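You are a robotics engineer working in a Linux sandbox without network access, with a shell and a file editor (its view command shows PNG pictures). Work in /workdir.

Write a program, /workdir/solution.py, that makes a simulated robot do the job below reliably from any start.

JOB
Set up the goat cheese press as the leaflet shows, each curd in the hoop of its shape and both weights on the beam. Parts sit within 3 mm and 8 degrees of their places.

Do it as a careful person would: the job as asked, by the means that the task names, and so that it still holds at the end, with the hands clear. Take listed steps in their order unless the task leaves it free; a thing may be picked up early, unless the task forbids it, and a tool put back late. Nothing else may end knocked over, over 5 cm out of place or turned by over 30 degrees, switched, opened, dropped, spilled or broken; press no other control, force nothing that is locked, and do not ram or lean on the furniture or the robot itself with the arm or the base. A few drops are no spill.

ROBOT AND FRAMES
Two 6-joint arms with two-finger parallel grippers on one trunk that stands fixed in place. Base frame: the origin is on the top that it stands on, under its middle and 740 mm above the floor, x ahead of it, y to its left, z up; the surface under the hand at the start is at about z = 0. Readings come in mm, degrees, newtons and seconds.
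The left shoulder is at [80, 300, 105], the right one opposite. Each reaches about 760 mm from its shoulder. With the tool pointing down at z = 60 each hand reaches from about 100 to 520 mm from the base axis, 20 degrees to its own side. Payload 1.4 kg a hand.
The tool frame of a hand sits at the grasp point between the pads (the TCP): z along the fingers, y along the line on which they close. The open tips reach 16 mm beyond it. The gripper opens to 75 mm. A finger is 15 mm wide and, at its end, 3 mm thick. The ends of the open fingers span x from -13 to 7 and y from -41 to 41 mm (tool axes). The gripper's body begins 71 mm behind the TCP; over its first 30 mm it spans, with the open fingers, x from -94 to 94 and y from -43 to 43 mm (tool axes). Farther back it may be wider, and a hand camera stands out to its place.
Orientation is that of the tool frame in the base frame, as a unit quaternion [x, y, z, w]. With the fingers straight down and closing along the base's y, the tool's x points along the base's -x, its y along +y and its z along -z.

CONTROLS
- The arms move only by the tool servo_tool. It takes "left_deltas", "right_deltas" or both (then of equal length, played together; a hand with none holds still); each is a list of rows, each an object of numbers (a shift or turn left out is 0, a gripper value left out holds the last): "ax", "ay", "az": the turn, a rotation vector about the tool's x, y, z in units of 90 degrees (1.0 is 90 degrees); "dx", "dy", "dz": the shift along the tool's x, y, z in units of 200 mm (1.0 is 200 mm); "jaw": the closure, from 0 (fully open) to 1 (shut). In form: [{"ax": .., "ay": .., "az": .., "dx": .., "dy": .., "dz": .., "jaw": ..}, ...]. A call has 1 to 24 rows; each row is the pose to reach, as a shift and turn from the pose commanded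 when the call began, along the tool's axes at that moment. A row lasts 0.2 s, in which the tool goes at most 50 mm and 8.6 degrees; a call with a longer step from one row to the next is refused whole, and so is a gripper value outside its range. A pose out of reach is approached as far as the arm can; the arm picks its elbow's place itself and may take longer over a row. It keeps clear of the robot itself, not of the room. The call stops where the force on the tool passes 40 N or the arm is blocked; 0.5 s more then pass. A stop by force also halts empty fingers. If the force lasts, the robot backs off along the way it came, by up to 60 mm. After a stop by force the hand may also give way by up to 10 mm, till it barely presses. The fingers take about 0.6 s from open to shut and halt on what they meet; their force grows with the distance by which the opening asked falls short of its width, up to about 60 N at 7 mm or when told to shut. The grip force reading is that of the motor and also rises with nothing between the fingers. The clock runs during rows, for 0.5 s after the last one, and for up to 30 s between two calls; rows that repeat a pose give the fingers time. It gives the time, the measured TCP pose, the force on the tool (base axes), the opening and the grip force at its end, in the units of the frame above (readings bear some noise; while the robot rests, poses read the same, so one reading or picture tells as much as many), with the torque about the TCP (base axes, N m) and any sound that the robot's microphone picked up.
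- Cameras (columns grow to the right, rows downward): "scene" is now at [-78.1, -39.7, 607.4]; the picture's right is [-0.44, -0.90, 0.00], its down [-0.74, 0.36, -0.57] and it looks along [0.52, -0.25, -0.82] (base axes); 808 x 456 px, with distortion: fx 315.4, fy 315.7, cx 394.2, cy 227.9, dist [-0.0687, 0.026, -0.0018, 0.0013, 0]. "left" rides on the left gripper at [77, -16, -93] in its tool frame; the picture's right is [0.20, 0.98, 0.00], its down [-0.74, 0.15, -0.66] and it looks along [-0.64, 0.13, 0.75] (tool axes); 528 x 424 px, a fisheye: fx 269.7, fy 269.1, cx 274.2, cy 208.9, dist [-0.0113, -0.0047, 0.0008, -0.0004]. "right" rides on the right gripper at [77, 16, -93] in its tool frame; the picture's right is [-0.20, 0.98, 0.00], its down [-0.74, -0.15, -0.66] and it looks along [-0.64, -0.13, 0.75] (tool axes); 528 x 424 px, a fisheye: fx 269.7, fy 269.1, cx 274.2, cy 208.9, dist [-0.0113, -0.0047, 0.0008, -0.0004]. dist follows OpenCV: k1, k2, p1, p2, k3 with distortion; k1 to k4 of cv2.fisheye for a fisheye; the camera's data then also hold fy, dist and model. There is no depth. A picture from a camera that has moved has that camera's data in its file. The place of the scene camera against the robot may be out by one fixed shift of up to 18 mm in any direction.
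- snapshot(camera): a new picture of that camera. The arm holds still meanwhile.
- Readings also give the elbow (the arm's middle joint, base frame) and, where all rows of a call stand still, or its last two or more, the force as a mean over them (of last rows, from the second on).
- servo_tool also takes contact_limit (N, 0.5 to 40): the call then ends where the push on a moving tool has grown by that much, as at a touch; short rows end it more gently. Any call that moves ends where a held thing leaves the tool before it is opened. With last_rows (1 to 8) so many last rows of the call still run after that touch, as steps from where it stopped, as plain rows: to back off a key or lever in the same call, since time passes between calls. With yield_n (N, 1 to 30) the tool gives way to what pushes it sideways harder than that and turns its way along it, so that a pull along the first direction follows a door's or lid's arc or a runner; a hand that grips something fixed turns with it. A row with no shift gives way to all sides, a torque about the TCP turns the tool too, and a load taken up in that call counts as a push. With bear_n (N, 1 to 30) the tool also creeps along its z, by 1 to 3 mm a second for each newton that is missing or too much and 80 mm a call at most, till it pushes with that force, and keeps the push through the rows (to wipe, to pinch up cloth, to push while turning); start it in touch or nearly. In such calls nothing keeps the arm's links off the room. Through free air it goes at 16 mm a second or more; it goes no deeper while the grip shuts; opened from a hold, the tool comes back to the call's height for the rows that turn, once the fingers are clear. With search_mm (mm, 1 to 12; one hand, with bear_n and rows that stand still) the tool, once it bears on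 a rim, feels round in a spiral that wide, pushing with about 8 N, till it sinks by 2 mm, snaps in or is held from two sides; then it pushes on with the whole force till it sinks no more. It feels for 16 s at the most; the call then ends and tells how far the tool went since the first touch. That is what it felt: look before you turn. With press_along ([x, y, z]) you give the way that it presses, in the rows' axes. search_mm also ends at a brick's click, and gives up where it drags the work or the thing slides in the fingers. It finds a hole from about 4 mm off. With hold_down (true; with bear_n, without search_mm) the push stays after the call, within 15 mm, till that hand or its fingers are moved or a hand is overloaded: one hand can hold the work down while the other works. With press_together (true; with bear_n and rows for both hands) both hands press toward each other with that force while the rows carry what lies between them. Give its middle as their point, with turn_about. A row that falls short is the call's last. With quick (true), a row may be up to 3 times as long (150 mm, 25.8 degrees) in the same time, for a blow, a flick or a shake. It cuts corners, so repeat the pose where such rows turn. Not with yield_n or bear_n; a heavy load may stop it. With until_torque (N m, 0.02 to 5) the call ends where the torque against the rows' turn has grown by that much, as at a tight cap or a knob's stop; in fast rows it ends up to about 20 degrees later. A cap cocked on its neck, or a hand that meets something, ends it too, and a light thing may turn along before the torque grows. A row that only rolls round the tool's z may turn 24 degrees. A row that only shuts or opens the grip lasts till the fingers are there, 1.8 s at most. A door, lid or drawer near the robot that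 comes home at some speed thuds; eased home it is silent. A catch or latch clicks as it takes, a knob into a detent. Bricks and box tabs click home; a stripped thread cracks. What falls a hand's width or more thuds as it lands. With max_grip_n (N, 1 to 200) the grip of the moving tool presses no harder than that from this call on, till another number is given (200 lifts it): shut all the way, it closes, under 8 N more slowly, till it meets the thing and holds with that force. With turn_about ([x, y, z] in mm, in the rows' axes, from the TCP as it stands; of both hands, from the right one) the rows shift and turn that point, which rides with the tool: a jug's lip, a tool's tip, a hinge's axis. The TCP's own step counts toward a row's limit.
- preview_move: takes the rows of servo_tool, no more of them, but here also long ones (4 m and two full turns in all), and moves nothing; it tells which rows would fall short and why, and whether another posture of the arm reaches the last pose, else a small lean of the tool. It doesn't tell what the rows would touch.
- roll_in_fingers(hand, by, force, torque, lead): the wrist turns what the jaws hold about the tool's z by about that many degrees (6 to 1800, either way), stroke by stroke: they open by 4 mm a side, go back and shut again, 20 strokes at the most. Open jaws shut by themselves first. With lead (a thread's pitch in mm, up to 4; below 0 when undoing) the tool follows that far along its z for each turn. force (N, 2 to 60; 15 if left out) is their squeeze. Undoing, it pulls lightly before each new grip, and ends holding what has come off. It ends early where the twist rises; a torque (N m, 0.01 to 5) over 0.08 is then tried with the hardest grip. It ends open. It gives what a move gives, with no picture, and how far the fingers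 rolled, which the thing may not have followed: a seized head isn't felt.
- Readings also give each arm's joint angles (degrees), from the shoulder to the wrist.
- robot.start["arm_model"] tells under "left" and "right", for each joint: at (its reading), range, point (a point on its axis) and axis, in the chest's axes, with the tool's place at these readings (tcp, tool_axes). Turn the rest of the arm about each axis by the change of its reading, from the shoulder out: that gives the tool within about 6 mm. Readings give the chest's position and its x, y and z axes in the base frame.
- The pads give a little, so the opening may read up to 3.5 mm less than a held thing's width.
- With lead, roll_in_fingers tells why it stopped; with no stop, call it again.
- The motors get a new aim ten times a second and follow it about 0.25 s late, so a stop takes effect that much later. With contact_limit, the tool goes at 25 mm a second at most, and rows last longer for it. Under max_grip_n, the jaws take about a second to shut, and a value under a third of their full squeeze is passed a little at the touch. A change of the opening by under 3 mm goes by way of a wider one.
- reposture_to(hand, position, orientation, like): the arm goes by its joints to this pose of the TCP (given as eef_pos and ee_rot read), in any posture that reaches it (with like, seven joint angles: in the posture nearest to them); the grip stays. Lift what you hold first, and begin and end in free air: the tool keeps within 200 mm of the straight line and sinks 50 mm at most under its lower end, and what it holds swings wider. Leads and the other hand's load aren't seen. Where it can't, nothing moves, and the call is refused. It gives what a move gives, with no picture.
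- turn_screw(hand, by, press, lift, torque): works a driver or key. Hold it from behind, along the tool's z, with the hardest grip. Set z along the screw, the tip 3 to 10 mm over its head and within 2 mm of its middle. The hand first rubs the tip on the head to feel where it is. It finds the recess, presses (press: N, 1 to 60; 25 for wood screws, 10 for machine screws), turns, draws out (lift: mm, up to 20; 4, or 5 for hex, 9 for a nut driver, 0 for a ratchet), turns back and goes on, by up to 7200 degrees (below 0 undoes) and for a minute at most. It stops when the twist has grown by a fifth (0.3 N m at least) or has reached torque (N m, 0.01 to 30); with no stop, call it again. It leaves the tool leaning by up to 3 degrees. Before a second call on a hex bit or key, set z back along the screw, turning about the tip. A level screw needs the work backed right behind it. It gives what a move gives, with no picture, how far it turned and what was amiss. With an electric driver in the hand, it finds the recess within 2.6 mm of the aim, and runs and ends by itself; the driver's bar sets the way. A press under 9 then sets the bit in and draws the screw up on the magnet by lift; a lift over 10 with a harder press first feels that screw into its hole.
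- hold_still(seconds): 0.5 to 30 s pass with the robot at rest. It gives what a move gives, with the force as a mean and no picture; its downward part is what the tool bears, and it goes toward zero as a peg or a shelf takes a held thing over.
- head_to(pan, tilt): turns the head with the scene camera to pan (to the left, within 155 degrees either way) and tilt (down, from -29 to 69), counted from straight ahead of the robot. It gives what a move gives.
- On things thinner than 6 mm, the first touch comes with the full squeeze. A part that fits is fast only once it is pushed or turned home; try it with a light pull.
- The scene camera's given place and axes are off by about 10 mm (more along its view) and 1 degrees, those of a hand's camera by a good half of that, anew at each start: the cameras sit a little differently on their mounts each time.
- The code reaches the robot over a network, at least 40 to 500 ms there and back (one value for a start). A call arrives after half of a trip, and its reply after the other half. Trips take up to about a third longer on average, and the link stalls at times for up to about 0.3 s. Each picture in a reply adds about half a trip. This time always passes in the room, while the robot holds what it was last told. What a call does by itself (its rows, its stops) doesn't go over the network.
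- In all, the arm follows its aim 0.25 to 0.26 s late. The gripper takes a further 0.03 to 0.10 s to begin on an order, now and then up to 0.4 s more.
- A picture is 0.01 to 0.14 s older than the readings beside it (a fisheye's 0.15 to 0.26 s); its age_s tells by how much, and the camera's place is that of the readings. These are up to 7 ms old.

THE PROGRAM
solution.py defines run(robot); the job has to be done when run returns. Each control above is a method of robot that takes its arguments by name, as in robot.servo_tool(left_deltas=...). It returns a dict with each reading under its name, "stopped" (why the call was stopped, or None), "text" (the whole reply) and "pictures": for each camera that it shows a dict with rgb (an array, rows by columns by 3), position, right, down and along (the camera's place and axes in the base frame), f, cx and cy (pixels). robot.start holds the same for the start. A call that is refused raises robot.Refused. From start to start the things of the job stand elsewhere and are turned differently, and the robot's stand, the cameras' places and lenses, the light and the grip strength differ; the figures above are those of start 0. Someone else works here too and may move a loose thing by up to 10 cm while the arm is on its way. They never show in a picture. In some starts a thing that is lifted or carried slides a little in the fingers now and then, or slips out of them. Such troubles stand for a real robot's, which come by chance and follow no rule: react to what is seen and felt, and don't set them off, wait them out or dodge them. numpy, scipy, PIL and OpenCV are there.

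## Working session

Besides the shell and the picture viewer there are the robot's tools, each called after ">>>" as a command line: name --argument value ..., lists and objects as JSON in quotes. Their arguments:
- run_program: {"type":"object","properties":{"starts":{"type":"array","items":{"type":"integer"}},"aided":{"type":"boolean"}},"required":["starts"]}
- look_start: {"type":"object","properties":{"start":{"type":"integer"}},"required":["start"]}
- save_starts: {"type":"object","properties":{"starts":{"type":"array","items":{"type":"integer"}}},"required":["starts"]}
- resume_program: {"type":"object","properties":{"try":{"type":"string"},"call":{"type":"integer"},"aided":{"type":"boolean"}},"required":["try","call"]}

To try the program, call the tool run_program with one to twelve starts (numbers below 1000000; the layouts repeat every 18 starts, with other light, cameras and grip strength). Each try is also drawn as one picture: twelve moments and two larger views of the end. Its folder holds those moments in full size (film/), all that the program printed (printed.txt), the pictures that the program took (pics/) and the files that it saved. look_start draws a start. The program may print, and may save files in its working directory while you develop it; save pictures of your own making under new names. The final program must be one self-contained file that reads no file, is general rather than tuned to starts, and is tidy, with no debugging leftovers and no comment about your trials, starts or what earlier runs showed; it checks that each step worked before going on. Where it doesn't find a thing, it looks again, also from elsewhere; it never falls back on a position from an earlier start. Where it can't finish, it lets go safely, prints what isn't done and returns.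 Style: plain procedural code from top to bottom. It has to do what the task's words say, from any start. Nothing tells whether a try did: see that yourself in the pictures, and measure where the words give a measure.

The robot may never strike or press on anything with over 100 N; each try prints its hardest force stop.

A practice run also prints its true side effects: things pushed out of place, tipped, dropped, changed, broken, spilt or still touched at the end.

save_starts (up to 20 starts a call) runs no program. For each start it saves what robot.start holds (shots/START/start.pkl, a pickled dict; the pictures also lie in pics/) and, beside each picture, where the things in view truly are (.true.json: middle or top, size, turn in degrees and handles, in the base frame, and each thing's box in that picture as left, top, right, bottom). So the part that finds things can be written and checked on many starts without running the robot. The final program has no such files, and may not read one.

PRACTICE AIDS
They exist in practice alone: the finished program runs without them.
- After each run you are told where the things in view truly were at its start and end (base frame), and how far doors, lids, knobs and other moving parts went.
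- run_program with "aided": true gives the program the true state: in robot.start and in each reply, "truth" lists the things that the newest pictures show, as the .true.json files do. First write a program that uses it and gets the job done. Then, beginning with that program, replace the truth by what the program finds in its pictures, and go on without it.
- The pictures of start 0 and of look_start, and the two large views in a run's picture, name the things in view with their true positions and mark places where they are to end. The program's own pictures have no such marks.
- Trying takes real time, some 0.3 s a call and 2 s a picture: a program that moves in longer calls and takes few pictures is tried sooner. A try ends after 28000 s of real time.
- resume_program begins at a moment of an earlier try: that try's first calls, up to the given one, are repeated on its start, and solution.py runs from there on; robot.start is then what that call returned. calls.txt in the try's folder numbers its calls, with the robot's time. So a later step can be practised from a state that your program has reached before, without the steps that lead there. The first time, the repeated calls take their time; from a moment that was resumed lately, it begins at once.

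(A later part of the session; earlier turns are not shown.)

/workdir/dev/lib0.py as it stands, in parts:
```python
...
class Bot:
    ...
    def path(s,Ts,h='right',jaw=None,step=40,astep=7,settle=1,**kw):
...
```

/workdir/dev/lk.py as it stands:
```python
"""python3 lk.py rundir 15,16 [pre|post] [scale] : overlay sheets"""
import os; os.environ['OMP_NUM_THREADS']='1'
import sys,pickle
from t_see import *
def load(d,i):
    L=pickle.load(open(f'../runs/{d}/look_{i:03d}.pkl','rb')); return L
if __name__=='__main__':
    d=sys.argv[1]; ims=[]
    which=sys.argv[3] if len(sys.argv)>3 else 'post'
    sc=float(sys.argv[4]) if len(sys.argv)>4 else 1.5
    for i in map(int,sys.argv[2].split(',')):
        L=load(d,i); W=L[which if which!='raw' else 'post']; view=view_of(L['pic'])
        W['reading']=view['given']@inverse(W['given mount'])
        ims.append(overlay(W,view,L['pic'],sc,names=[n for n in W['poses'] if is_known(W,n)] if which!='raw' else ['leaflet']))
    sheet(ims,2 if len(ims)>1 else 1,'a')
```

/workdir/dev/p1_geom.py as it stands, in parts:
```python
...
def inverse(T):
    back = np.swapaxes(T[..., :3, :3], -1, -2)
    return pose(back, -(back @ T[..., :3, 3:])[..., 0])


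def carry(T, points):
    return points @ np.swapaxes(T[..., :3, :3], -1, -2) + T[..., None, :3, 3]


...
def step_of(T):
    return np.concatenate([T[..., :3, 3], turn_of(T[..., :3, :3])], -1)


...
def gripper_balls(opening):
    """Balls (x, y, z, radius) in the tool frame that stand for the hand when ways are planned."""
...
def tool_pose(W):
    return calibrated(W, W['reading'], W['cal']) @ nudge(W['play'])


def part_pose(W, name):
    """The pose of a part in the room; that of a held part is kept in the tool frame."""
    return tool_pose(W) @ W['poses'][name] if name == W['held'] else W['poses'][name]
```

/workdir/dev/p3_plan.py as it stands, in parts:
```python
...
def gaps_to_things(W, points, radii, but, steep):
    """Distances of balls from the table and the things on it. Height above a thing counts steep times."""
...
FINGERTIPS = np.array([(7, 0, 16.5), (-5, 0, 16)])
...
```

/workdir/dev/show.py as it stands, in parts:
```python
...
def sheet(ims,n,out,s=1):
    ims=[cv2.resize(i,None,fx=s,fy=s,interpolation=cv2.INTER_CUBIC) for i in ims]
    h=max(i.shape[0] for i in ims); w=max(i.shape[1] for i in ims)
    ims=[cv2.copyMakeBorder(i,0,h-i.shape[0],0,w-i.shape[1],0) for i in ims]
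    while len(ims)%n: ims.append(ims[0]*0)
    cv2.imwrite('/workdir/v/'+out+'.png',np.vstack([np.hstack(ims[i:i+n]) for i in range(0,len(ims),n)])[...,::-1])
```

```bash
cd /workdir/dev; awk '/put_in_place tray/{p=1} /put_in_place square plate/{exit} p' ../runs/007_start0/dbg.txt | grep -v "^  #" | cut -c1-170;  python3 lk.py 007_start0 13,18,22,26 post
```

```text
put_in_place tray (call 16, real 121s)
pick_up tray (call 16, real 121s)
travel  (call 17, real 126s)
travel -> None
 L7 tra82/4 bas78/1 rp100/2 sp97/1 oh71/2   play [-0.2 -0.4 -0.2] tool [412.7 -127.2 61.4]
 L8 tra77/2 rp100/2 bas82/1 sp100/0   play [0.2 -0.5 -0.0] tool [411.8 -128.7 27.1]
 L9 tra82/1 rp100/2 bas84/3 sp97/1   play [0.5 -1.3 -0.1] tool [410.4 -126.7 33.9]
    tra vs seat [141.9 175.1 -9.2] [0.3 6.7] inhand [0.5 -48.6 21.1]  | truth z [13.0, 28.0] tilt 0 err [-0.2 0.1 -0.2 -0.3]
pick_up -> True
set_in_seat tray (call 29, real 161s)
travel  (call 29, real 161s)
travel -> None
 L10 tra78/0 sw98/2 bea100/0   play [-0.2 0.1 -0.3] tool [266.9 -295.6 61.7]
    tra vs seat [-1.6 1.2 18.4] [0.4 0.3] inhand [0.2 -48.6 21.5] [-0.1 -0.0 -0.1] | truth z [39.0, 56.0] tilt 1 err [0.3 0.1 1.4 -0.7]
 L11 tra79/0 sw94/1 bea95/0   play [-0.2 0.1 -0.2] tool [268.0 -296.5 53.8]
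    tra vs seat [-0.4 -0.1 10.8] [0.2 -0.1] inhand [0.2 -48.7 21.6] [-0.1 -0.0 -0.0] | truth z [32.0, 48.0] tilt 0 err [0.5 -0.2 0.8 -0.1]
 L12 tra84/0 sw99/1 bea98/1   play [-0.2 -0.6 -0.2] tool [268.0 -297.0 43.7]
    tra vs seat [-0.5 -0.2 0.8] [0.2 0.0] inhand [0.1 -48.7 21.2] [-0.1 0.1 0.0] | truth z [22.0, 37.0] tilt 0 err [0.4 -0.3 0.8 0.0]
set_in_seat -> True
 L13 tra86/0 sw94/2 bea100/0   play [-0.2 -0.1 0.0] tool [269.4 -297.0 85.7]
    tra vs seat [-0.6 -0.6 0.5] [0.3 -0.3] | truth z [22.0, 37.0] tilt 0 err [0.2 -0.6 0.5 -0.3]
put_in_place -> True
```

View /workdir/v/a.png

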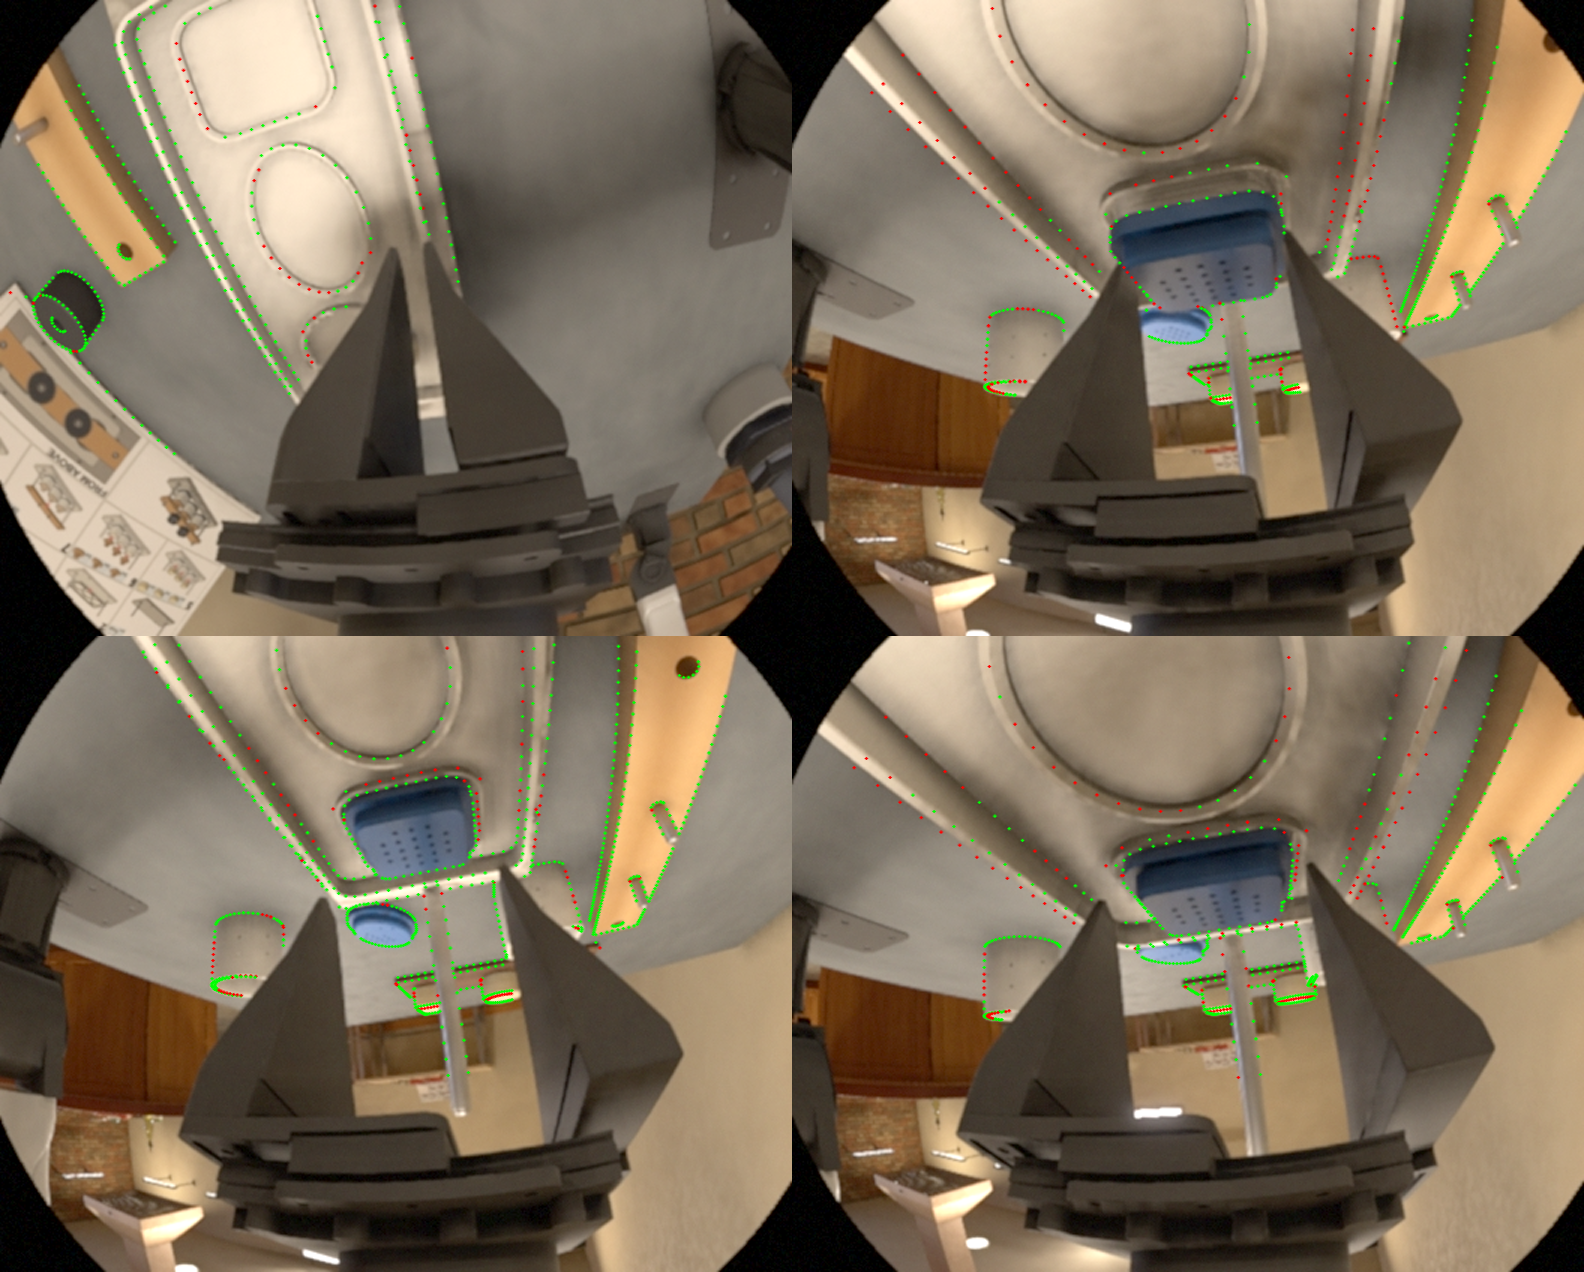

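```bash
cd /workdir/dev; python3 - <<'E'
from lk import *
L=load('007_start0',26)
for t in L['truth']:
    if t['name'] in('whey tray','square drain plate','cheese press base'): print(t)
ims=[]
for d,i,box in (('007_start0',26,(170,40,370,240)),('007_start0',22,(180,60,380,220)),('007_start2',20,(150,20,400,270)),('007_start1',20,(150,20,400,270))):
    im=load(d,i)['pic']['rgb'][box[1]:box[3],box[0]:box[2]]; k=780/im.shape[1]
    im=cv2.resize(im,None,fx=k,fy=k,interpolation=cv2.INTER_CUBIC); ims.append((np.clip(im/np.percentile(im,99.5),0,1)**.7*255).astype('uint8')[:620])
sheet(ims,2,'a')
E
```

```text
{'name': 'cheese press base', 'centre': [310.0, -290.0, 76.0], 'size': [316.0, 120.0, 152.0], 'yaw': -96.0, 'tilt': 0, 'foot_top_z': [0.0, 152.0]}
{'name': 'whey tray', 'centre': [311.0, -291.0, 30.0], 'size': [241.0, 100.0, 15.0], 'yaw': -96.0, 'tilt': 0, 'foot_top_z': [22.0, 37.0]}
{'name': 'square drain plate', 'centre': [303.0, -368.0, 34.0], 'size': [52.0, 52.0, 15.0], 'yaw': 174.0, 'tilt': 0, 'foot_top_z': [26.0, 41.0]}
```

View /workdir/v/a.png

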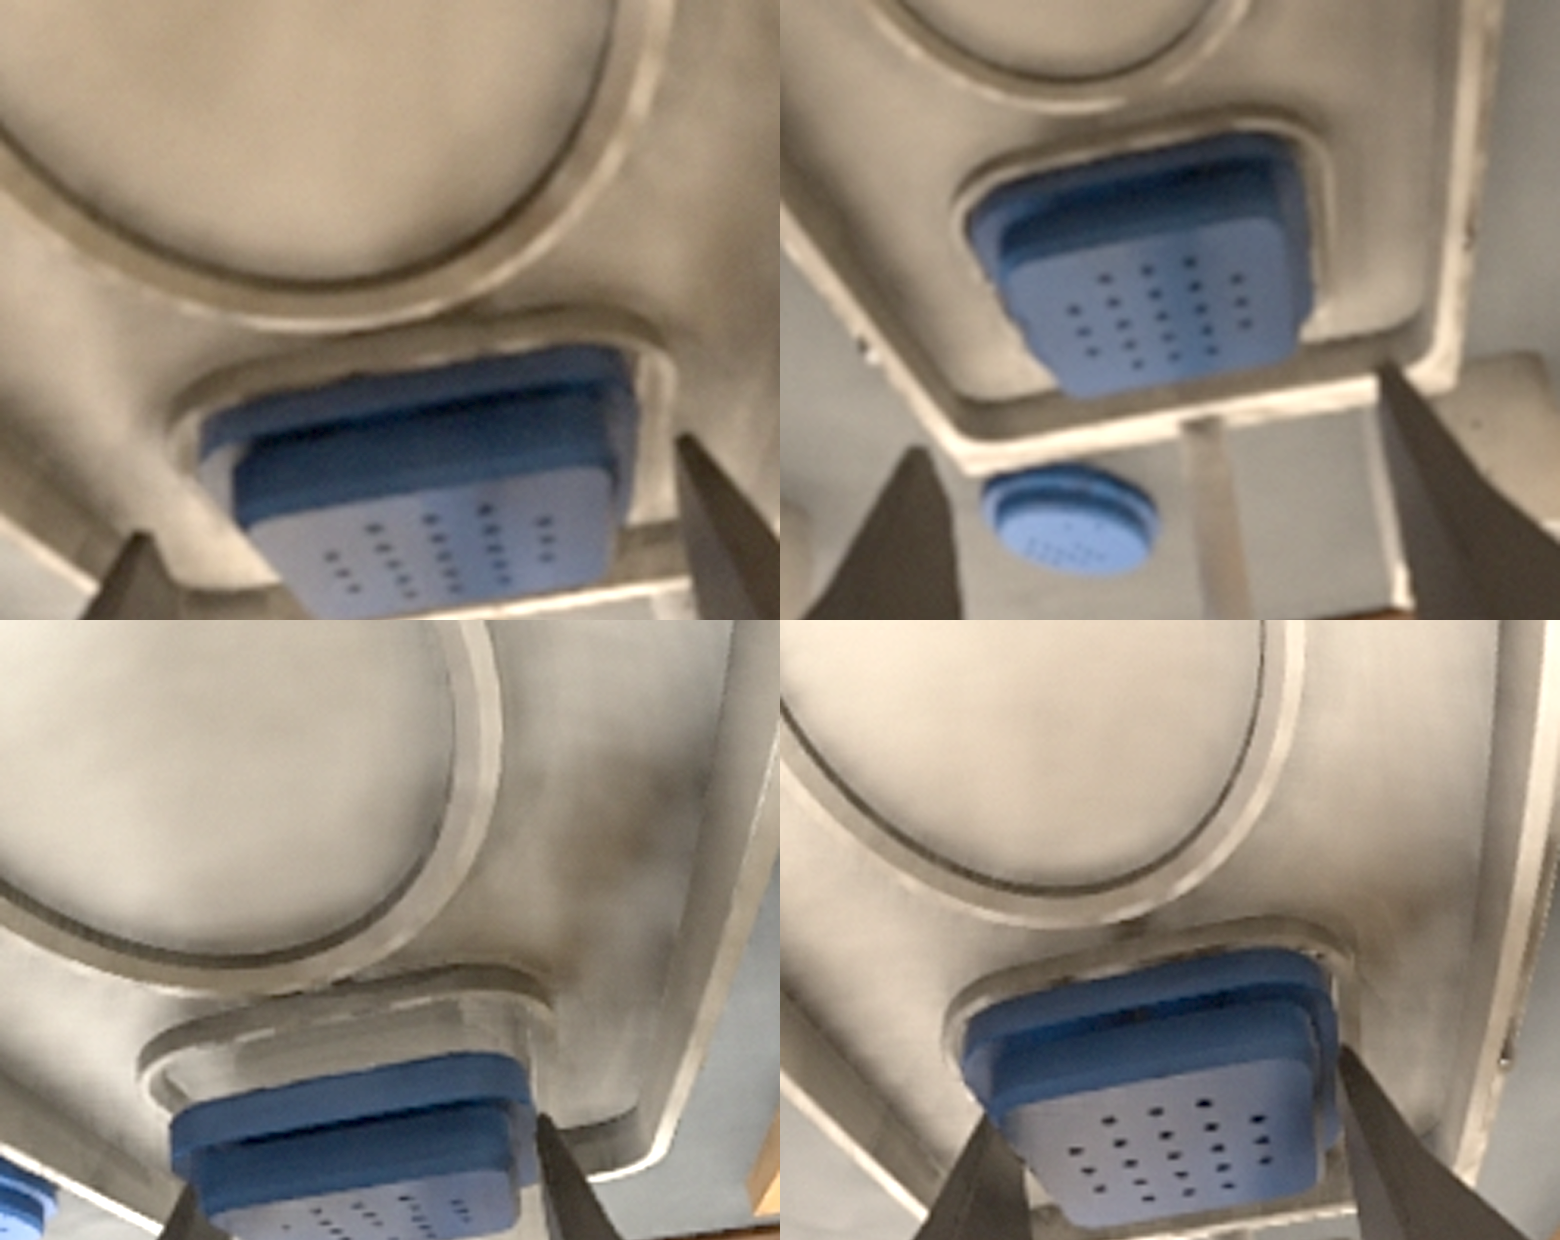

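```bash
cd /workdir; cat > dev/lg.sh <<'E'
#!/bin/bash
# lg.sh run 'from-pattern' nlines [all]
awk -v pat="$2" '$0~pat{p=1} p' /workdir/runs/$1/dbg.txt | if [ -n "$4" ]; then cat; else grep -vE "^travel  \(|^travel -> None|^  #[0-9]+ t[0-9]+ [0-9]+r [0-9.]+mm   ->.*[0-9] $"; fi | sed -e "s/{'max_grip_n': \([0-9]*\)}/g\1/; s/{'contact_limit': [0-9]*}/cl/; s/\(0\.[0-9][0-9][0-9]\)[0-9]*/\1/; s/stopped in row \([0-9]*\) (right hand): the force on the tool changed.*/touch r\1/; s/ play \[[^]]*\]//; s/(the readings are.*//" | cut -c1-175 | head -$3
E
chmod +x dev/lg.sh; dev/lg.sh 007_start2 "put_in_place round plate" 75; echo ======; dev/lg.sh 007_start1 "put_in_place round plate" 70
```

```text
put_in_place round plate (call 72, real 379s)
pick_up round plate (call 72, real 379s)
  #73 t172 2r 0.0mm 0.052 g200 -> [317.8 -339.9 87.8] F [1.5 0.8 0.5] op 70.9 0.1 
 L24 tra92/1 bas98/3 rp100/1   tool [162.2 -93.8 57.3]
  #77 t186 5r 36.9mm  cl -> [160.8 -109.7 25.4] F [0.7 -0.2 0.8] op 70.9 0.1 
 L25 tra78/1 bas98/3 rp92/1   tool [157.8 -103.5 21.5]
  #82 t193 2r 0.0mm 1.0 g25 -> [159.1 -111.7 22.8] F [-0.2 0.0 -0.5] op 55.9 20.1 
 L26 tra86/1 bas97/1 rp94/1   tool [159.2 -99.4 31.9]
    rp vs seat [-153.1 117.6 -12.7] [0.5 0.0] inhand [-3.8 -0.1 18.5]  | truth z [13.0, 28.0] tilt 0 err [2.9 2.4 -0.4 1.0]
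pick_up -> True
set_in_seat round plate (call 84, real 418s)
 L27 tra76/11 bas+91/26 op100/2 rp94/0 sc83/1 bea100/2 boa100/0 rh+38/3 sh98/2   tool [314.4 -222.4 61.4]
    rp vs seat [1.6 -1.9 17.0] [0.6 0.0] inhand [-3.8 -0.1 18.3] [-0.5 -0.1 -0.1] | truth z [43.0, 59.0] tilt 1 err [1.2 0.2 -0.7 1.1]
 L28 tra79/6 bas91/6 op100/2 rp85/0 sh100/1 boa100/0 sc91/1 rh85/0 bea100/2   tool [313.4 -221.4 52.6]
    rp vs seat [0.4 -1.0 8.3] [0.2 0.0] inhand [-3.7 -0.1 18.3] [-0.6 -0.2 -0.1] | truth z [34.0, 50.0] tilt 1 err [1.1 0.2 -0.4 1.1]
 L29 tra75/4 bas92/8 op100/1 rp92/0 sh95/0 sc85/1 boa100/0 rh85/0 bea100/1   tool [313.9 -220.9 53.2]
    rp vs seat [0.9 -0.6 8.9] [0.2 0.0] inhand [-3.7 -0.1 18.3] [-0.8 -0.2 -0.1] | truth z [34.0, 50.0] tilt 1 err [0.5 0.3 0.3 1.1]
 L30 tra79/4 bas92/6 op100/1 rp88/2 sc85/1 sh95/1 boa100/0 rh89/0 bea100/1   tool [313.4 -220.3 53.2]
    rp vs seat [0.5 -0.1 8.8] [0.1 0.0] inhand [-3.9 -0.1 18.4] [-0.8 -0.1 -0.1] | truth z [34.0, 50.0] tilt 1 err [1.1 -0.1 0.1 1.1]
  #100 t225 3r 7.7mm  cl -> [315.6 -219.3 49.9] F [1.0 0.4 3.8] op 55.9 20.5 
 L31 tra78/1 bas94/9 op100/1 rp85/2 boa100/0 sh100/1 rh92/0   tool [311.9 -219.4 47.4]
    rp vs seat [-1.5 1.2 3.4] [1.0 0.0] inhand [-3.3 -0.0 18.3] [-0.4 -1.5 0.1] | truth z [28.0, 44.0] tilt 1 err [1.0 0.2 0.7 1.1]
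  #102 t228 2r 0.0mm 0.174 g200 -> [315.3 -218.9 50.4] F [-0.9 0.5 -1.1] op 61.6 0.1 
set_in_seat -> True
 L32 tra83/9 bas94/7 rh82/12 bea100/2 op100/1 sc86/0 sh94/1 rp100/13 boa100/0 sp89/6   tool [324.2 -228.4 87.3]
    rp vs seat [-0.8 1.8 7.7] [0.9 0.0] | truth z [26.0, 41.0] tilt 0 err [-1.4 1.8 7.0 1.0]
pick_up round plate (call 104, real 498s)
  #105 t234 2r 0.0mm 0.052 g200 -> [328.3 -227.5 90.9] F [-1.4 -0.4 -0.1] op 70.9 0.0 
 L33 tra75/4 oh85/2 rf91/1 lea100/3 bas76/5 sf100/2 rp!53/12 sw92/1 bea100/2 fw96/1   tool [292.3 -248.8 90.8]
    rp vs seat [-0.8 1.8 7.7] [0.9 0.0] | truth z [26.0, 41.0] tilt 0 err [-1.4 1.8 7.0 0.9]
  #110 t247 6r 42.7mm  cl -> [311.8 -226.1 52.7] F [0.5 -0.5 1.0] op 70.9 0.2 
 L34 tra71/4 rf85/1 oh75/3 lea100/3 bas!57/11 rp!55/13 sw88/1 sf100/3   tool [305.4 -225.4 55.5]
    rp vs seat [-0.8 1.8 7.7] [0.9 0.0] | truth z [26.0, 41.0] tilt 0 err [-1.4 1.8 7.0 0.9]
  #115 t254 2r 0.0mm 1.0 g25 -> [312.9 -223.2 50.4] F [0.0 -0.3 -0.8] op 48.1 25.7 
  #116 t256 2r 0.0mm 0.052 g200 -> [312.9 -223.2 50.4] F [-0.1 0.3 -0.3] op 71.1 0.0 
pick_up -> False
pick_up round plate (call 117, real 537s)
 L35 tra77/2 oh88/2 rf91/0 bas80/3 lea100/1 rp81/20 sw93/1 sf100/1 bea95/2   tool [293.6 -241.3 91.8]
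    rp vs seat [-3.0 -4.1 4.6] [2.7 0.0] | truth z [26.0, 41.0] tilt 0 err [-2.5 -3.9 3.9 0.9]
  #121 t266 6r 39.0mm  cl -> [308.3 -229.2 50.4] F [-0.4 -0.6 -0.2] op 71.1 0.0 
 L36 tra75/4 oh79/1 rf89/1 bas!68/4 lea100/3 rp+65/4 sw80/1 bea96/0   tool [302.2 -228.1 52.7]
    rp vs seat [-0.6 1.0 1.5] [1.5 0.0] | truth z [26.0, 41.0] tilt 0 err [-0.1 1.0 0.8 0.8]
pick_up -> False
pick_up round plate (call 123, real 556s)
 L37 tra79/4 sf100/1 rf89/1 bas96/4 lea100/1 fw98/2 oh85/1 rp88/3 bea98/1   tool [287.7 -237.6 84.7]
    rp vs seat [-0.3 1.0 1.3] [1.3 0.0] | truth z [26.0, 41.0] tilt 0 err [0.2 0.9 0.6 0.8]
  #126 t276 6r 41.5mm  cl -> [310.4 -223.9 47.0] F [0.0 -0.6 1.4] op 71.1 0.1 
 L38 tra78/2 sf90/2 rf88/1 fw87/2 lea100/1 rp90/2 bas92/7 bea95/1   tool [304.7 -223.0 49.8]
    rp vs seat [0.0 1.2 1.2] [1.4 0.0] | truth z [26.0, 41.0] tilt 0 err [0.6 1.1 0.5 0.8]
  #131 t283 2r 0.0mm 1.0 g25 -> [310.4 -222.8 44.9] F [-8.2 -6.4 10.1] op 54.1 22.1 
lose  (call 132, real 588s)
  #133 t288 2r 0.0mm 0.0 g200 -> [310.7 -224.3 56.4] F [0.4 -0.1 0.4] op 75.0 0.1 
lose -> None
pick_up -> False
 L39 tra88/7 bas80/19 sf100/1 rf100/1 lea100/3 bea100/7 oh86/1 sw98/0  MISSING {'round plate'} tool [249.5 -231.4 193.4]
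 L40 tra91/7 bas80/10 bea94/22 sh87/5 of100/0 boa100/1 sc91/1 rc90/2 oc89/1 fw99/3 lea100/6 sw99/3 rh+58/16 op100/2 sp96/14  MISSING {'round plate'} tool [240.1 -303.0 190.3]
 L41 bea99/1 tra+97/45 bas87/1 sh98/1 rc90/1 oc90/1 of99/1 fw98/1 lea100/2 boa99/0 sp89/16 sc95/0  MISSING {'round plate'} tool [358.9 -301.8 205.7]
 L42 tra95/1 oh89/1 rf96/1 lea100/1 bas85/1 sw98/1 bea100/0 sf100/0 fw99/0  MISSING {'round plate'} tool [276.0 -104.7 204.0]
 L43 tra95/1 oh91/1 bas98/1 sf100/1 rf100/0 bea99/1 fw98/1 sw98/1 lea99/0 sp100/2  MISSING {'round plate'} tool [159.6 -114.2 195.5]
 L44 bea100/1 tra92/0 rh82/6 bas92/4 of97/0 sh86/1 fw99/1 sc89/1 boa100/0 op100/0 sp99/8 oc88/0  MISSING {'round plate'} tool [246.2 -370.0 195.1]
 L45 sf99/0 bea100/1 bas83/1 fw99/1 sw99/1 tra95/1 lea100/2  MISSING {'round plate'} tool [370.1 -82.3 206.4]
 L46 tra91/0 bea96/1 bas86/1 oh91/1 rf97/2 sf99/1 fw98/1 sw98/0 sp100/3 lea100/0  MISSING {'round plate'} tool [162.3 -20.0 205.5]
 L47 bea94/1 rc96/0 oc92/1 fw99/0 boa100/0 of99/1 sh100/1 sc99/1 lea100/1  MISSING {'round plate'} tool [415.9 -429.3 203.5]
 L48 bea97/0 tra97/2 rh95/7 bas85/1 sh90/1 of100/1 boa99/2 sc90/0 rc90/0 oc87/1 fw99/1 sp94/3 op100/1  MISSING {'round plate'} tool [159.7 -487.0 193.8]
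 L49 bea99/0 sh94/2 rh95/3 sc96/1 boa99/1 of97/1 rc91/0 oc89/1 fw98/1 bas100/0  MISSING {'round plate'} tool [280.5 -544.8 204.9]
 L50 rh97/2 sh89/2 bas87/1 bea99/2 tra93/1 boa94/2 sc90/0 rc90/0 of100/0 oc89/0 op100/1 fw98/1 sp98/10  MISSING {'round plate'} tool [163.3 -582.5 204.3]
put_in_place -> False
======
put_in_place round plate (call 65, real 334s)
pick_up round plate (call 65, real 334s)
  #66 t155 2r 0.0mm 0.052 g200 -> [283.4 -325.3 85.9] F [-0.7 -0.4 -0.9] op 70.9 0.2 
 L22 sw98/1 oh75/1 bas96/9 rp100/2   tool [260.2 -36.8 58.3]
  #72 t172 5r 34.9mm  cl -> [259.3 -62.0 22.0] F [1.4 4.2 7.4] op 70.9 0.1 
 L23 bas90/8 rp100/6 sw98/2   tool [266.9 -43.6 22.6]
  #77 t180 2r 0.0mm 1.0 g25 -> [259.2 -66.8 21.9] F [-4.5 -3.3 13.2] op 54.9 21.4 
 L24 sw98/4 bas100/7 rp91/9   tool [276.2 -40.7 30.0]
    rp vs seat [-4.9 155.3 -17.7] [4.7 0.0] inhand [-5.9 -0.1 21.6]  | truth z [4.0, 25.0] tilt 5 err [3.5 0.2 1.5 1.1]
pick_up -> True
set_in_seat round plate (call 79, real 393s)
 L25 tra84/11 bas94/18 bea100/7 rp94/1   tool [281.7 -197.2 62.6]
    rp vs seat [-0.9 1.3 14.5] [1.2 0.0] inhand [-6.1 0.0 21.8] [-0.2 -1.6 0.2] | truth z [40.0, 56.0] tilt 1 err [0.3 -0.2 -0.2 1.1]
 L26 tra76/6 bas95/12 bea100/2 rp87/1   tool [283.3 -198.8 55.4]
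    rp vs seat [0.6 0.2 7.4] [0.5 0.0] inhand [-6.1 0.0 21.8] [-0.3 -2.2 0.2] | truth z [33.0, 48.0] tilt 1 err [1.0 0.7 0.7 1.0]
 L27 tra81/5 bas89/7 bea100/1 rp88/1   tool [283.0 -200.0 54.4]
    rp vs seat [0.2 -0.8 6.3] [0.2 0.0] inhand [-6.2 -0.0 21.9] [-0.4 -2.2 0.2] | truth z [31.0, 48.0] tilt 1 err [0.8 0.5 0.6 1.0]
 L28 tra81/5 bas95/6 bea100/1 rp74/0   tool [284.0 -199.7 54.8]
    rp vs seat [1.1 -0.6 6.6] [0.3 0.0] inhand [-6.3 -0.0 22.0] [-0.4 -2.6 0.4] | truth z [32.0, 48.0] tilt 1 err [0.8 0.8 -0.1 1.0]
 L29 tra83/4 bas91/6 bea100/1 rp88/0   tool [282.6 -200.2 55.2]
    rp vs seat [-0.3 -1.0 6.9] [0.1 0.0] inhand [-6.4 -0.0 22.1] [-0.4 -2.6 0.4] | truth z [32.0, 49.0] tilt 1 err [0.5 0.4 0.2 1.0]
  #103 t224 3r 7.3mm  cl -> [275.7 -195.4 47.6] F [-2.4 -0.2 1.1] op 55.1 20.9 
 L30 tra79/5 bas90/9 rp+64/6 bea100/5   tool [282.8 -198.9 48.5]
    rp vs seat [2.0 2.3 6.9] [10.0 0.0] inhand [-1.8 1.6 16.8] [-7.8 3.7 -1.1] | truth z [26.0, 41.0] tilt 0 err [1.7 2.1 6.1 1.0]
 L31 tra!65/7 bas92/0 rp!65/2 bea100/1   tool [283.7 -199.3 57.8]
    rp vs seat [0.4 0.4 15.6] [0.3 0.0] inhand [-1.8 1.6 16.8] [-7.8 3.7 -1.1] | truth z [29.0, 55.0] tilt 9 err [2.2 1.8 6.9 1.0]
 L32 tra!65/7 bas91/1 rp77/16   tool [283.1 -199.8 52.2]
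    rp vs seat [-1.5 -1.3 8.5] [4.3 0.0] inhand [-3.7 0.8 18.0] [-5.0 6.6 -0.5] | truth z [24.0, 50.0] tilt 8 err [1.6 0.6 4.7 1.0]
 L33 tra!66/10 bas89/1 rp89/5 bea100/1   tool [283.6 -197.8 52.3]
    rp vs seat [-0.5 -0.5 8.1] [0.4 0.0] inhand [-3.8 0.5 18.3] [-4.6 7.0 -0.6] | truth z [26.0, 48.0] tilt 7 err [1.3 0.8 4.4 1.0]
 L34 tra!64/8 bas88/3 rp88/1 bea100/1   tool [283.6 -198.2 52.3]
    rp vs seat [-0.5 -1.1 8.0] [0.3 0.0] inhand [-3.9 0.5 18.5] [-4.6 6.9 -0.6] | truth z [26.0, 48.0] tilt 7 err [1.3 0.3 4.3 1.0]
 L35 tra69/6 bas90/4 rp86/3 bea100/0   tool [283.8 -197.0 52.7]
    rp vs seat [-0.4 0.2 8.2] [0.2 0.0] inhand [-4.0 0.4 18.6] [-4.4 7.1 -0.6] | truth z [26.0, 49.0] tilt 7 err [0.5 0.4 3.5 0.9]
  #122 t247 3r 7.7mm  cl -> [276.8 -193.8 46.9] F [-0.5 -3.1 10.7] op 55.0 22.1 
 L36 tra!65/7 bas90/0 rp94/3 bea100/1   tool [285.5 -196.1 48.9]
    rp vs seat [1.6 2.6 5.2] [0.8 0.0] inhand [-2.5 0.4 18.2] [-5.1 6.8 -0.4] | truth z [25.0, 43.0] tilt 2 err [1.4 1.9 4.5 0.9]
 L37 tra!63/7 bas92/4 rp85/10 bea100/2   tool [283.5 -198.9 54.0]
    rp vs seat [-1.3 -2.0 7.9] [1.7 0.0] inhand [-4.7 0.2 20.2] [-3.7 7.3 0.1] | truth z [30.0, 49.0] tilt 3 err [0.7 0.2 2.2 0.9]
 L38 tra!65/7 bas90/4 rp88/2 bea100/1   tool [284.7 -197.7 53.2]
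    rp vs seat [0.4 -1.3 6.5] [0.6 0.0] inhand [-5.1 0.1 20.7] [-3.3 6.9 0.4] | truth z [30.0, 47.0] tilt 2 err [0.3 -0.0 0.8 0.9]
 L39 tra!64/10 bas90/2 rp70/1 bea100/1   tool [284.2 -196.9 54.3]
    rp vs seat [-0.0 -0.4 7.5] [0.4 0.0] inhand [-5.1 0.1 20.8] [-3.5 6.9 0.5] | truth z [32.0, 48.0] tilt 1 err [0.7 -0.1 0.8 0.9]
  #132 t258 3r 8.0mm  cl -> [275.8 -193.4 46.2] F [-1.2 -1.9 7.6] op 55.0 21.5 
 L40 tra!66/7 bas93/1 rp84/7 bea100/1   tool [284.7 -195.5 48.2]
    rp vs seat [0.8 2.5 3.2] [1.3 0.0] inhand [-3.5 -0.1 19.3] [-4.0 5.5 0.9] | truth z [26.0, 42.0] tilt 1 err [0.5 1.9 2.5 0.9]
set_in_seat -> False
set_aside round plate (call 134, real 585s)
 L41 tra89/3 bea92/2 bas92/2 rp95/17   tool [154.2 -193.8 35.7]
    rp vs seat [-129.0 2.2 -10.5] [0.1 0.0] inhand [-4.5 -0.0 20.3] [-3.9 5.7 1.8] | truth z [12.0, 29.0] tilt 2 err [0.9 1.5 2.8 0.9]
  #139 t279 5r 15.7mm  cl -> [139.9 -207.7 26.9] F [3.0 0.9 10.1] op 55.2 21.6 
  #140 t281 2r 0.0mm 0.081 g200 -> [139.8 -208.3 26.0] F [1.5 1.3 0.5] op 69.0 0.1 
set_aside -> None
 L42 tra90/1 bea98/7 bas88/2 rp98/5 sp95/2   tool [159.0 -188.8 61.5]
pick_up round plate (call 142, real 639s)
  #143 t287 2r 0.0mm 0.052 g200 -> [147.4 -199.4 67.2] F [1.7 1.2 0.2] op 71.0 0.0 
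 L43 tra81/2 bas80/2 rp100/1   tool [147.0 -179.0 56.5]
  #146 t296 5r 35.6mm  cl -> [139.4 -199.9 47.0] F [-0.6 1.3 0.4] op 71.0 0.1  right hand out of reach, approached as far as the arm can: row 2 (row 2: the arm would meet the 
 L44 tra81/1 bas83/4 rp95/0   tool [147.2 -183.6 42.6]
pick_up -> False
pick_up round plate (call 148, real 667s)
 L45 tra82/1 bas84/3 rp100/0   tool [146.8 -180.9 55.4]
  #151 t305 5r 34.2mm  cl -> [140.1 -204.5 27.0] F [-0.9 -0.3 1.0] op 71.0 0.0 
 L46 tra78/1 rp95/1 bas87/1   tool [148.2 -188.0 22.8]
  #153 t307 2r 3.9mm   -> [140.0 -204.5 27.0] F [-0.9 -0.8 0.3] op 71.0 0.0  right hand out of reach, approached as far as the arm can: row 1 (row 1: the arm would meet the ro
  #154 t308 2r 4.0mm   -> [140.0 -204.5 27.0] F [-0.8 0.7 0.9] op 71.0 0.1  right hand out of reach, approached as far as the arm can: row 1 (row 1: the arm would meet the rob
  #155 t309 2r 4.0mm   -> [140.0 -204.5 27.0] F [-1.7 -0.8 1.3] op 71.0 0.1  right hand out of reach, approached as far as the arm can: row 1 (row 1: the arm would meet the ro
  #156 t311 2r 0.0mm 1.0 g25 -> [141.1 -204.4 26.7] F [-0.6 -0.1 0.2] op 55.1 23.2 
 L47 tra81/0 bas81/3 rp86/0   tool [151.0 -184.5 34.6]
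    rp vs seat [-132.6 8.2 -13.6] [0.1 0.0] inhand [-1.5 -0.1 23.2]  | truth z [12.0, 27.0] tilt 0 err [1.2 1.6 -0.3 0.9]
```

```bash
cd /workdir/dev; awk '/put_in_place round plate/{p=1} p' ../runs/007_start1/dbg.txt | sed -n '4,22p' | cut -c1-150; python3 - <<'E'
from lk import *
from p3_plan import *
for i in (22,23,24):
    L=load('007_start1',i); W=L['post']; T=tool_pose(W); print(i,carry(T,FINGERTIPS+[0,35,0]).round(1)[:,2],carry(T,FINGERTIPS-[0,35,0]).round(1)[:,2],T[:3,2].round(2),part_pose(W,'round plate')[:3,3].round(1),[ (t['centre'],t['foot_top_z']) for t in L['truth'] if t['name']=='round drain plate'])
for d in ('007_start0','007_start1','007_start2','006_start1'):
    W=load(d,10)['post']; print(d,(step_of(inverse(W['given mount'])@W['mount'])/np.r_[1,1,1,DEG,DEG,DEG]).round(2),W['mount'][:3,3].round(1),(W['cal']/np.r_[[DEG]*10,1,1,1,DEG,DEG,DEG,1,1,1,DEG,DEG,DEG]).round(1))
E
python3 lk.py 007_start1 22,23 post
```

```text
travel  (call 66, real 339s)
  #67 t160 18r 111.5mm   -> [342.7 -234.5 108.5] F [-4.1 -0.6 -2.5] op 70.9 0.1 
  #68 t164 17r 124.5mm   -> [300.7 -116.4 112.8] F [3.5 2.9 1.2] op 70.9 0.0 
  #69 t168 17r 96.6mm   -> [251.2 -54.2 57.8] F [0.6 0.2 2.2] op 70.9 0.0 
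travel -> None
 L22 sw98/1 oh75/1 bas96/9 rp100/2   play [0.1 -0.1 0.4] tool [260.2 -36.8 58.3]
  #71 t170 2r 3.3mm   -> [252.9 -53.9 54.8] F [0.1 0.6 0.9] op 70.9 0.1 
  #72 t172 5r 34.9mm  {'contact_limit': 18} -> [259.3 -62.0 22.0] F [1.4 4.2 7.4] op 70.9 0.1 
 L23 bas90/8 rp100/6 sw98/2   play [-1.1 0.4 0.1] tool [266.9 -43.6 22.6]
  #74 t175 4r 3.7mm   -> [256.8 -66.3 20.8] F [-3.7 -1.4 9.2] op 71.3 0.9 
  #75 t176 3r 5.2mm   -> [256.8 -66.2 20.9] F [-3.4 0.3 11.8] op 71.4 2.1 
  #76 t177 3r 5.2mm   -> [257.0 -66.2 20.7] F [-4.4 0.5 14.9] op 71.4 2.1 
  #77 t180 2r 0.0mm 1.0 {'max_grip_n': 25} -> [259.2 -66.8 21.9] F [-4.5 -3.3 13.2] op 54.9 21.4 
  #78 t181 3r 15.0mm   -> [267.5 -57.3 29.0] F [0.2 -0.2 -0.4] op 55.1 21.3 
 L24 sw98/4 bas100/7 rp91/9   play [0.5 0.5 0.6] tool [276.2 -40.7 30.0]
    rp vs seat [-4.9 155.3 -17.7] [4.7 0.0] inhand [-5.9 -0.1 21.6]  | truth z [4.0, 25.0] tilt 5 err [3.5 0.2 1.5 1.1]
pick_up -> True
set_in_seat round plate (call 79, real 393s)
travel  (call 79, real 393s)
22 [45.2 41.7] [45.  41.4] [ 0.21 -0.26 -0.94] [ 2.724e+02 -4.870e+01  1.000e-01] [([257.0, -45.0, 8.0], [0.0, 15.0])]
23 [9.4 5.7] [9.6 6. ] [ 0.22 -0.26 -0.94] [ 2.721e+02 -4.850e+01  1.000e-01] [([257.0, -45.0, 8.0], [0.0, 15.0])]
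24 [15.  11.2] [19.2 15.4] [ 0.24 -0.27 -0.93] [278.5 -41.8   7.8] [([263.0, -38.0, 14.0], [4.0, 25.0])]
007_start0 [-0.96  5.82  1.41  0.19  0.07 -0.06] [ 72.6  13.9 -96.4] [  0.1   0.1  -1.   -2.   -0.1  -2.6   0.1   0.3   0.6   1.4   1.3 -10.6
   1.3  -0.1  -0.7   0.1  -0.7  -0.2   0.1   0.2   0.3   0. ]
007_start1 [-0.45  3.32  4.72 -0.02  0.12  0.28] [ 72.2  14.2 -91.9] [-0.6 -0.  -1.  -4.4  1.6 -2.6  0.   0.3  0.5  1.1 -5.9  6.5  5.2  0.4
 -0.4 -0.1 -0.2 -0.1 -0.1  0.2  0.1 -0. ]
007_start2 [ 2.92 -6.96  1.71 -0.1  -0.19 -0.06] [ 81.   19.6 -87.6] [-0.3 -0.1 -0.7 -1.7  0.5 -0.3  0.   0.3  0.5  1.1 -8.6  4.1  0.9 -0.1
 -0.6 -0.1 -0.6 -0.   0.   0.3  0.2 -0. ]
006_start1 [-0.43  3.33  4.72 -0.02  0.12  0.28] [ 72.2  14.2 -91.9] [-0.6 -0.1 -0.7 -5.   1.6 -2.7  0.   0.4  0.4  1.2 -6.1  2.   9.1  0.4
 -0.3 -0.1 -0.  -0.1 -0.1  0.3  0.  -0. ]
```

View /workdir/v/a.png

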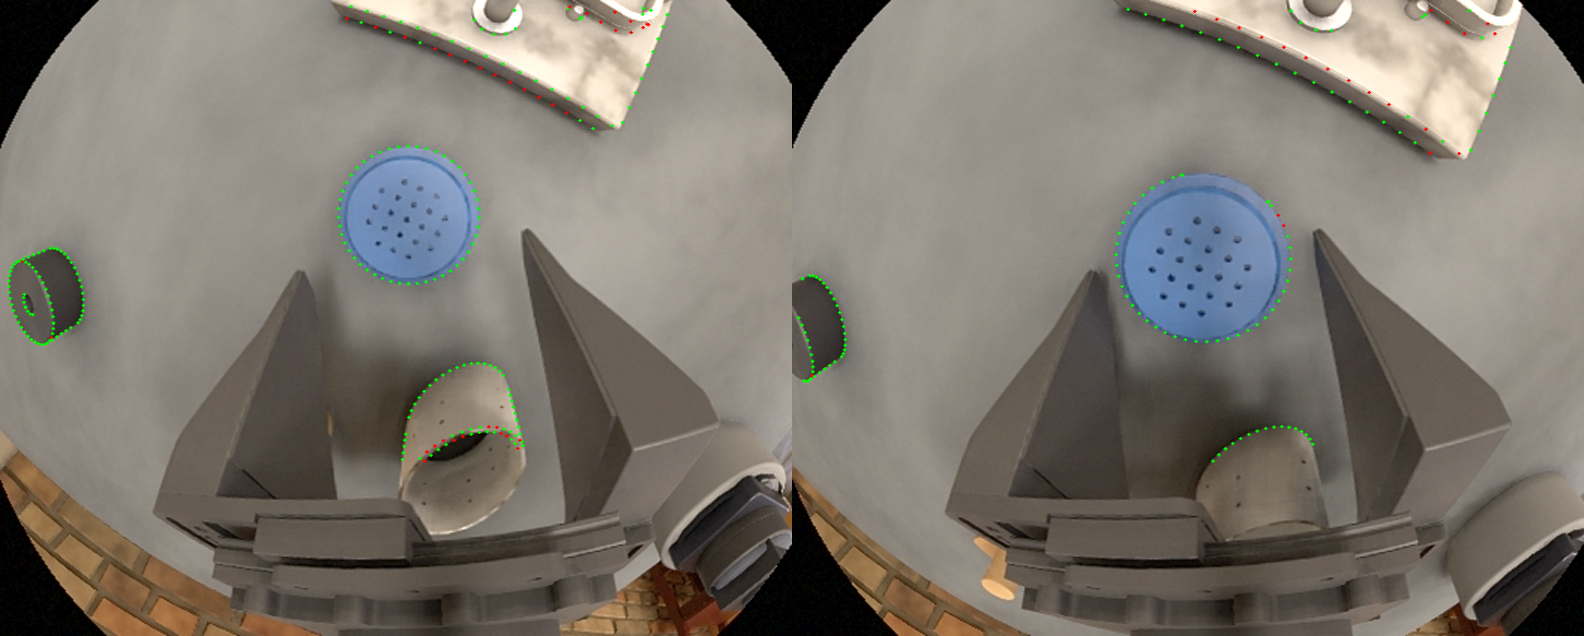

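```bash
cd /workdir/dev; python3 - <<'E'
from lk import *
from p3_plan import *
import glob
last={}
for fn in sorted(glob.glob('../runs/007_start1/look_*.pkl'))[:26]:
    L=pickle.load(open(fn,'rb'))
    for t in L['truth']:
        if t['name']=='oval cheese hoop' and last.get('c')!=t['centre']: last['c']=t['centre']; print(fn[-7:-4],t['centre'],t['tilt'])
for i in (22,23):
    L=load('007_start1',i); W=L['post']; T=tool_pose(W); B=gripper_balls(71)
    g=gaps_to_things(W,carry(T,B[:,:3]),B[:,3],['round plate'],1); o=np.argsort(g)[:8]; print([(B[k].round().tolist(),g[k].round(1)) for k in o])
    print(carry(inverse(T),W['poses']['oval hoop'][None,:3,3]+UP*50).round())
    sk=carry(inverse(T)@W['poses']['oval hoop'],MODELS['oval hoop']['skin'])[16:]; print(sk.round().astype(int).tolist())
E
```

```text
001 [187.0, 33.0, 25.0] 0
024 [201.0, 41.0, 25.0] 0
025 [202.0, 42.0, 25.0] 0
[([-42.0, 42.0, -33.0, 7.0], np.float64(26.3)), ([-33.0, 40.0, -22.0, 6.0], np.float64(27.2)), ([-49.0, 44.0, -44.0, 9.0], np.float64(29.7)), ([-25.0, 38.0, -11.0, 4.0], np.float64(34.6)), ([-28.0, 42.0, -32.0, 7.0], np.float64(35.4)), ([-42.0, -42.0, -33.0, 7.0], np.float64(36.5)), ([-49.0, -44.0, -44.0, 9.0], np.float64(37.2)), ([82.0, 17.0, -98.0, 19.0], np.float64(38.1))]
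[[-85.   1. -22.]]
[[-58, 19, -12], [-57, 10, -11], [-60, -1, -13], [-67, -12, -15], [-77, -20, -19], [-89, -25, -23], [-100, -27, -27], [-108, -23, -30], [-113, -17, -32], [-114, -7, -32], [-111, 4, -31], [-104, 15, -28], [-93, 23, -24], [-82, 28, -20], [-71, 29, -17], [-63, 26, -13]]
[([-3.0, 37.0, 14.0, 2.0], np.float64(6.5)), ([-3.0, -37.0, 14.0, 2.0], np.float64(6.8)), ([5.0, 37.0, 14.0, 2.0], np.float64(8.8)), ([5.0, -37.0, 14.0, 2.0], np.float64(9.0)), ([-10.0, 38.0, 6.0, 2.0], np.float64(11.1)), ([-10.0, -38.0, 6.0, 2.0], np.float64(11.4)), ([-80.0, -32.0, -86.0, 16.0], np.float64(11.4)), ([-80.0, 32.0, -86.0, 16.0], np.float64(11.5))]
[[-82.   2. -59.]]
[[-54, 20, -49], [-54, 10, -49], [-57, -1, -50], [-64, -11, -53], [-74, -20, -56], [-85, -25, -60], [-96, -26, -64], [-105, -23, -67], [-110, -17, -69], [-111, -7, -70], [-108, 4, -69], [-100, 15, -66], [-90, 23, -62], [-79, 29, -58], [-68, 30, -54], [-60, 27, -51]]
```

```bash
cd /workdir; ls runs/007_start1/film | head -20; python3 - <<'E'
import sys; sys.path.insert(0,'dev')
import cv2,numpy as np
im=cv2.imread('start0/pics/000_scene.png'); print(im.shape)
E
```

```text
00_0s.png
01_43s.png
02_60s.png
03_93s.png
04_121s.png
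05_147s.png
06_190s.png
07_223s.png
08_283s.png
09_358s.png
10_423s.png
11_503s.png
(456, 808, 3)
```

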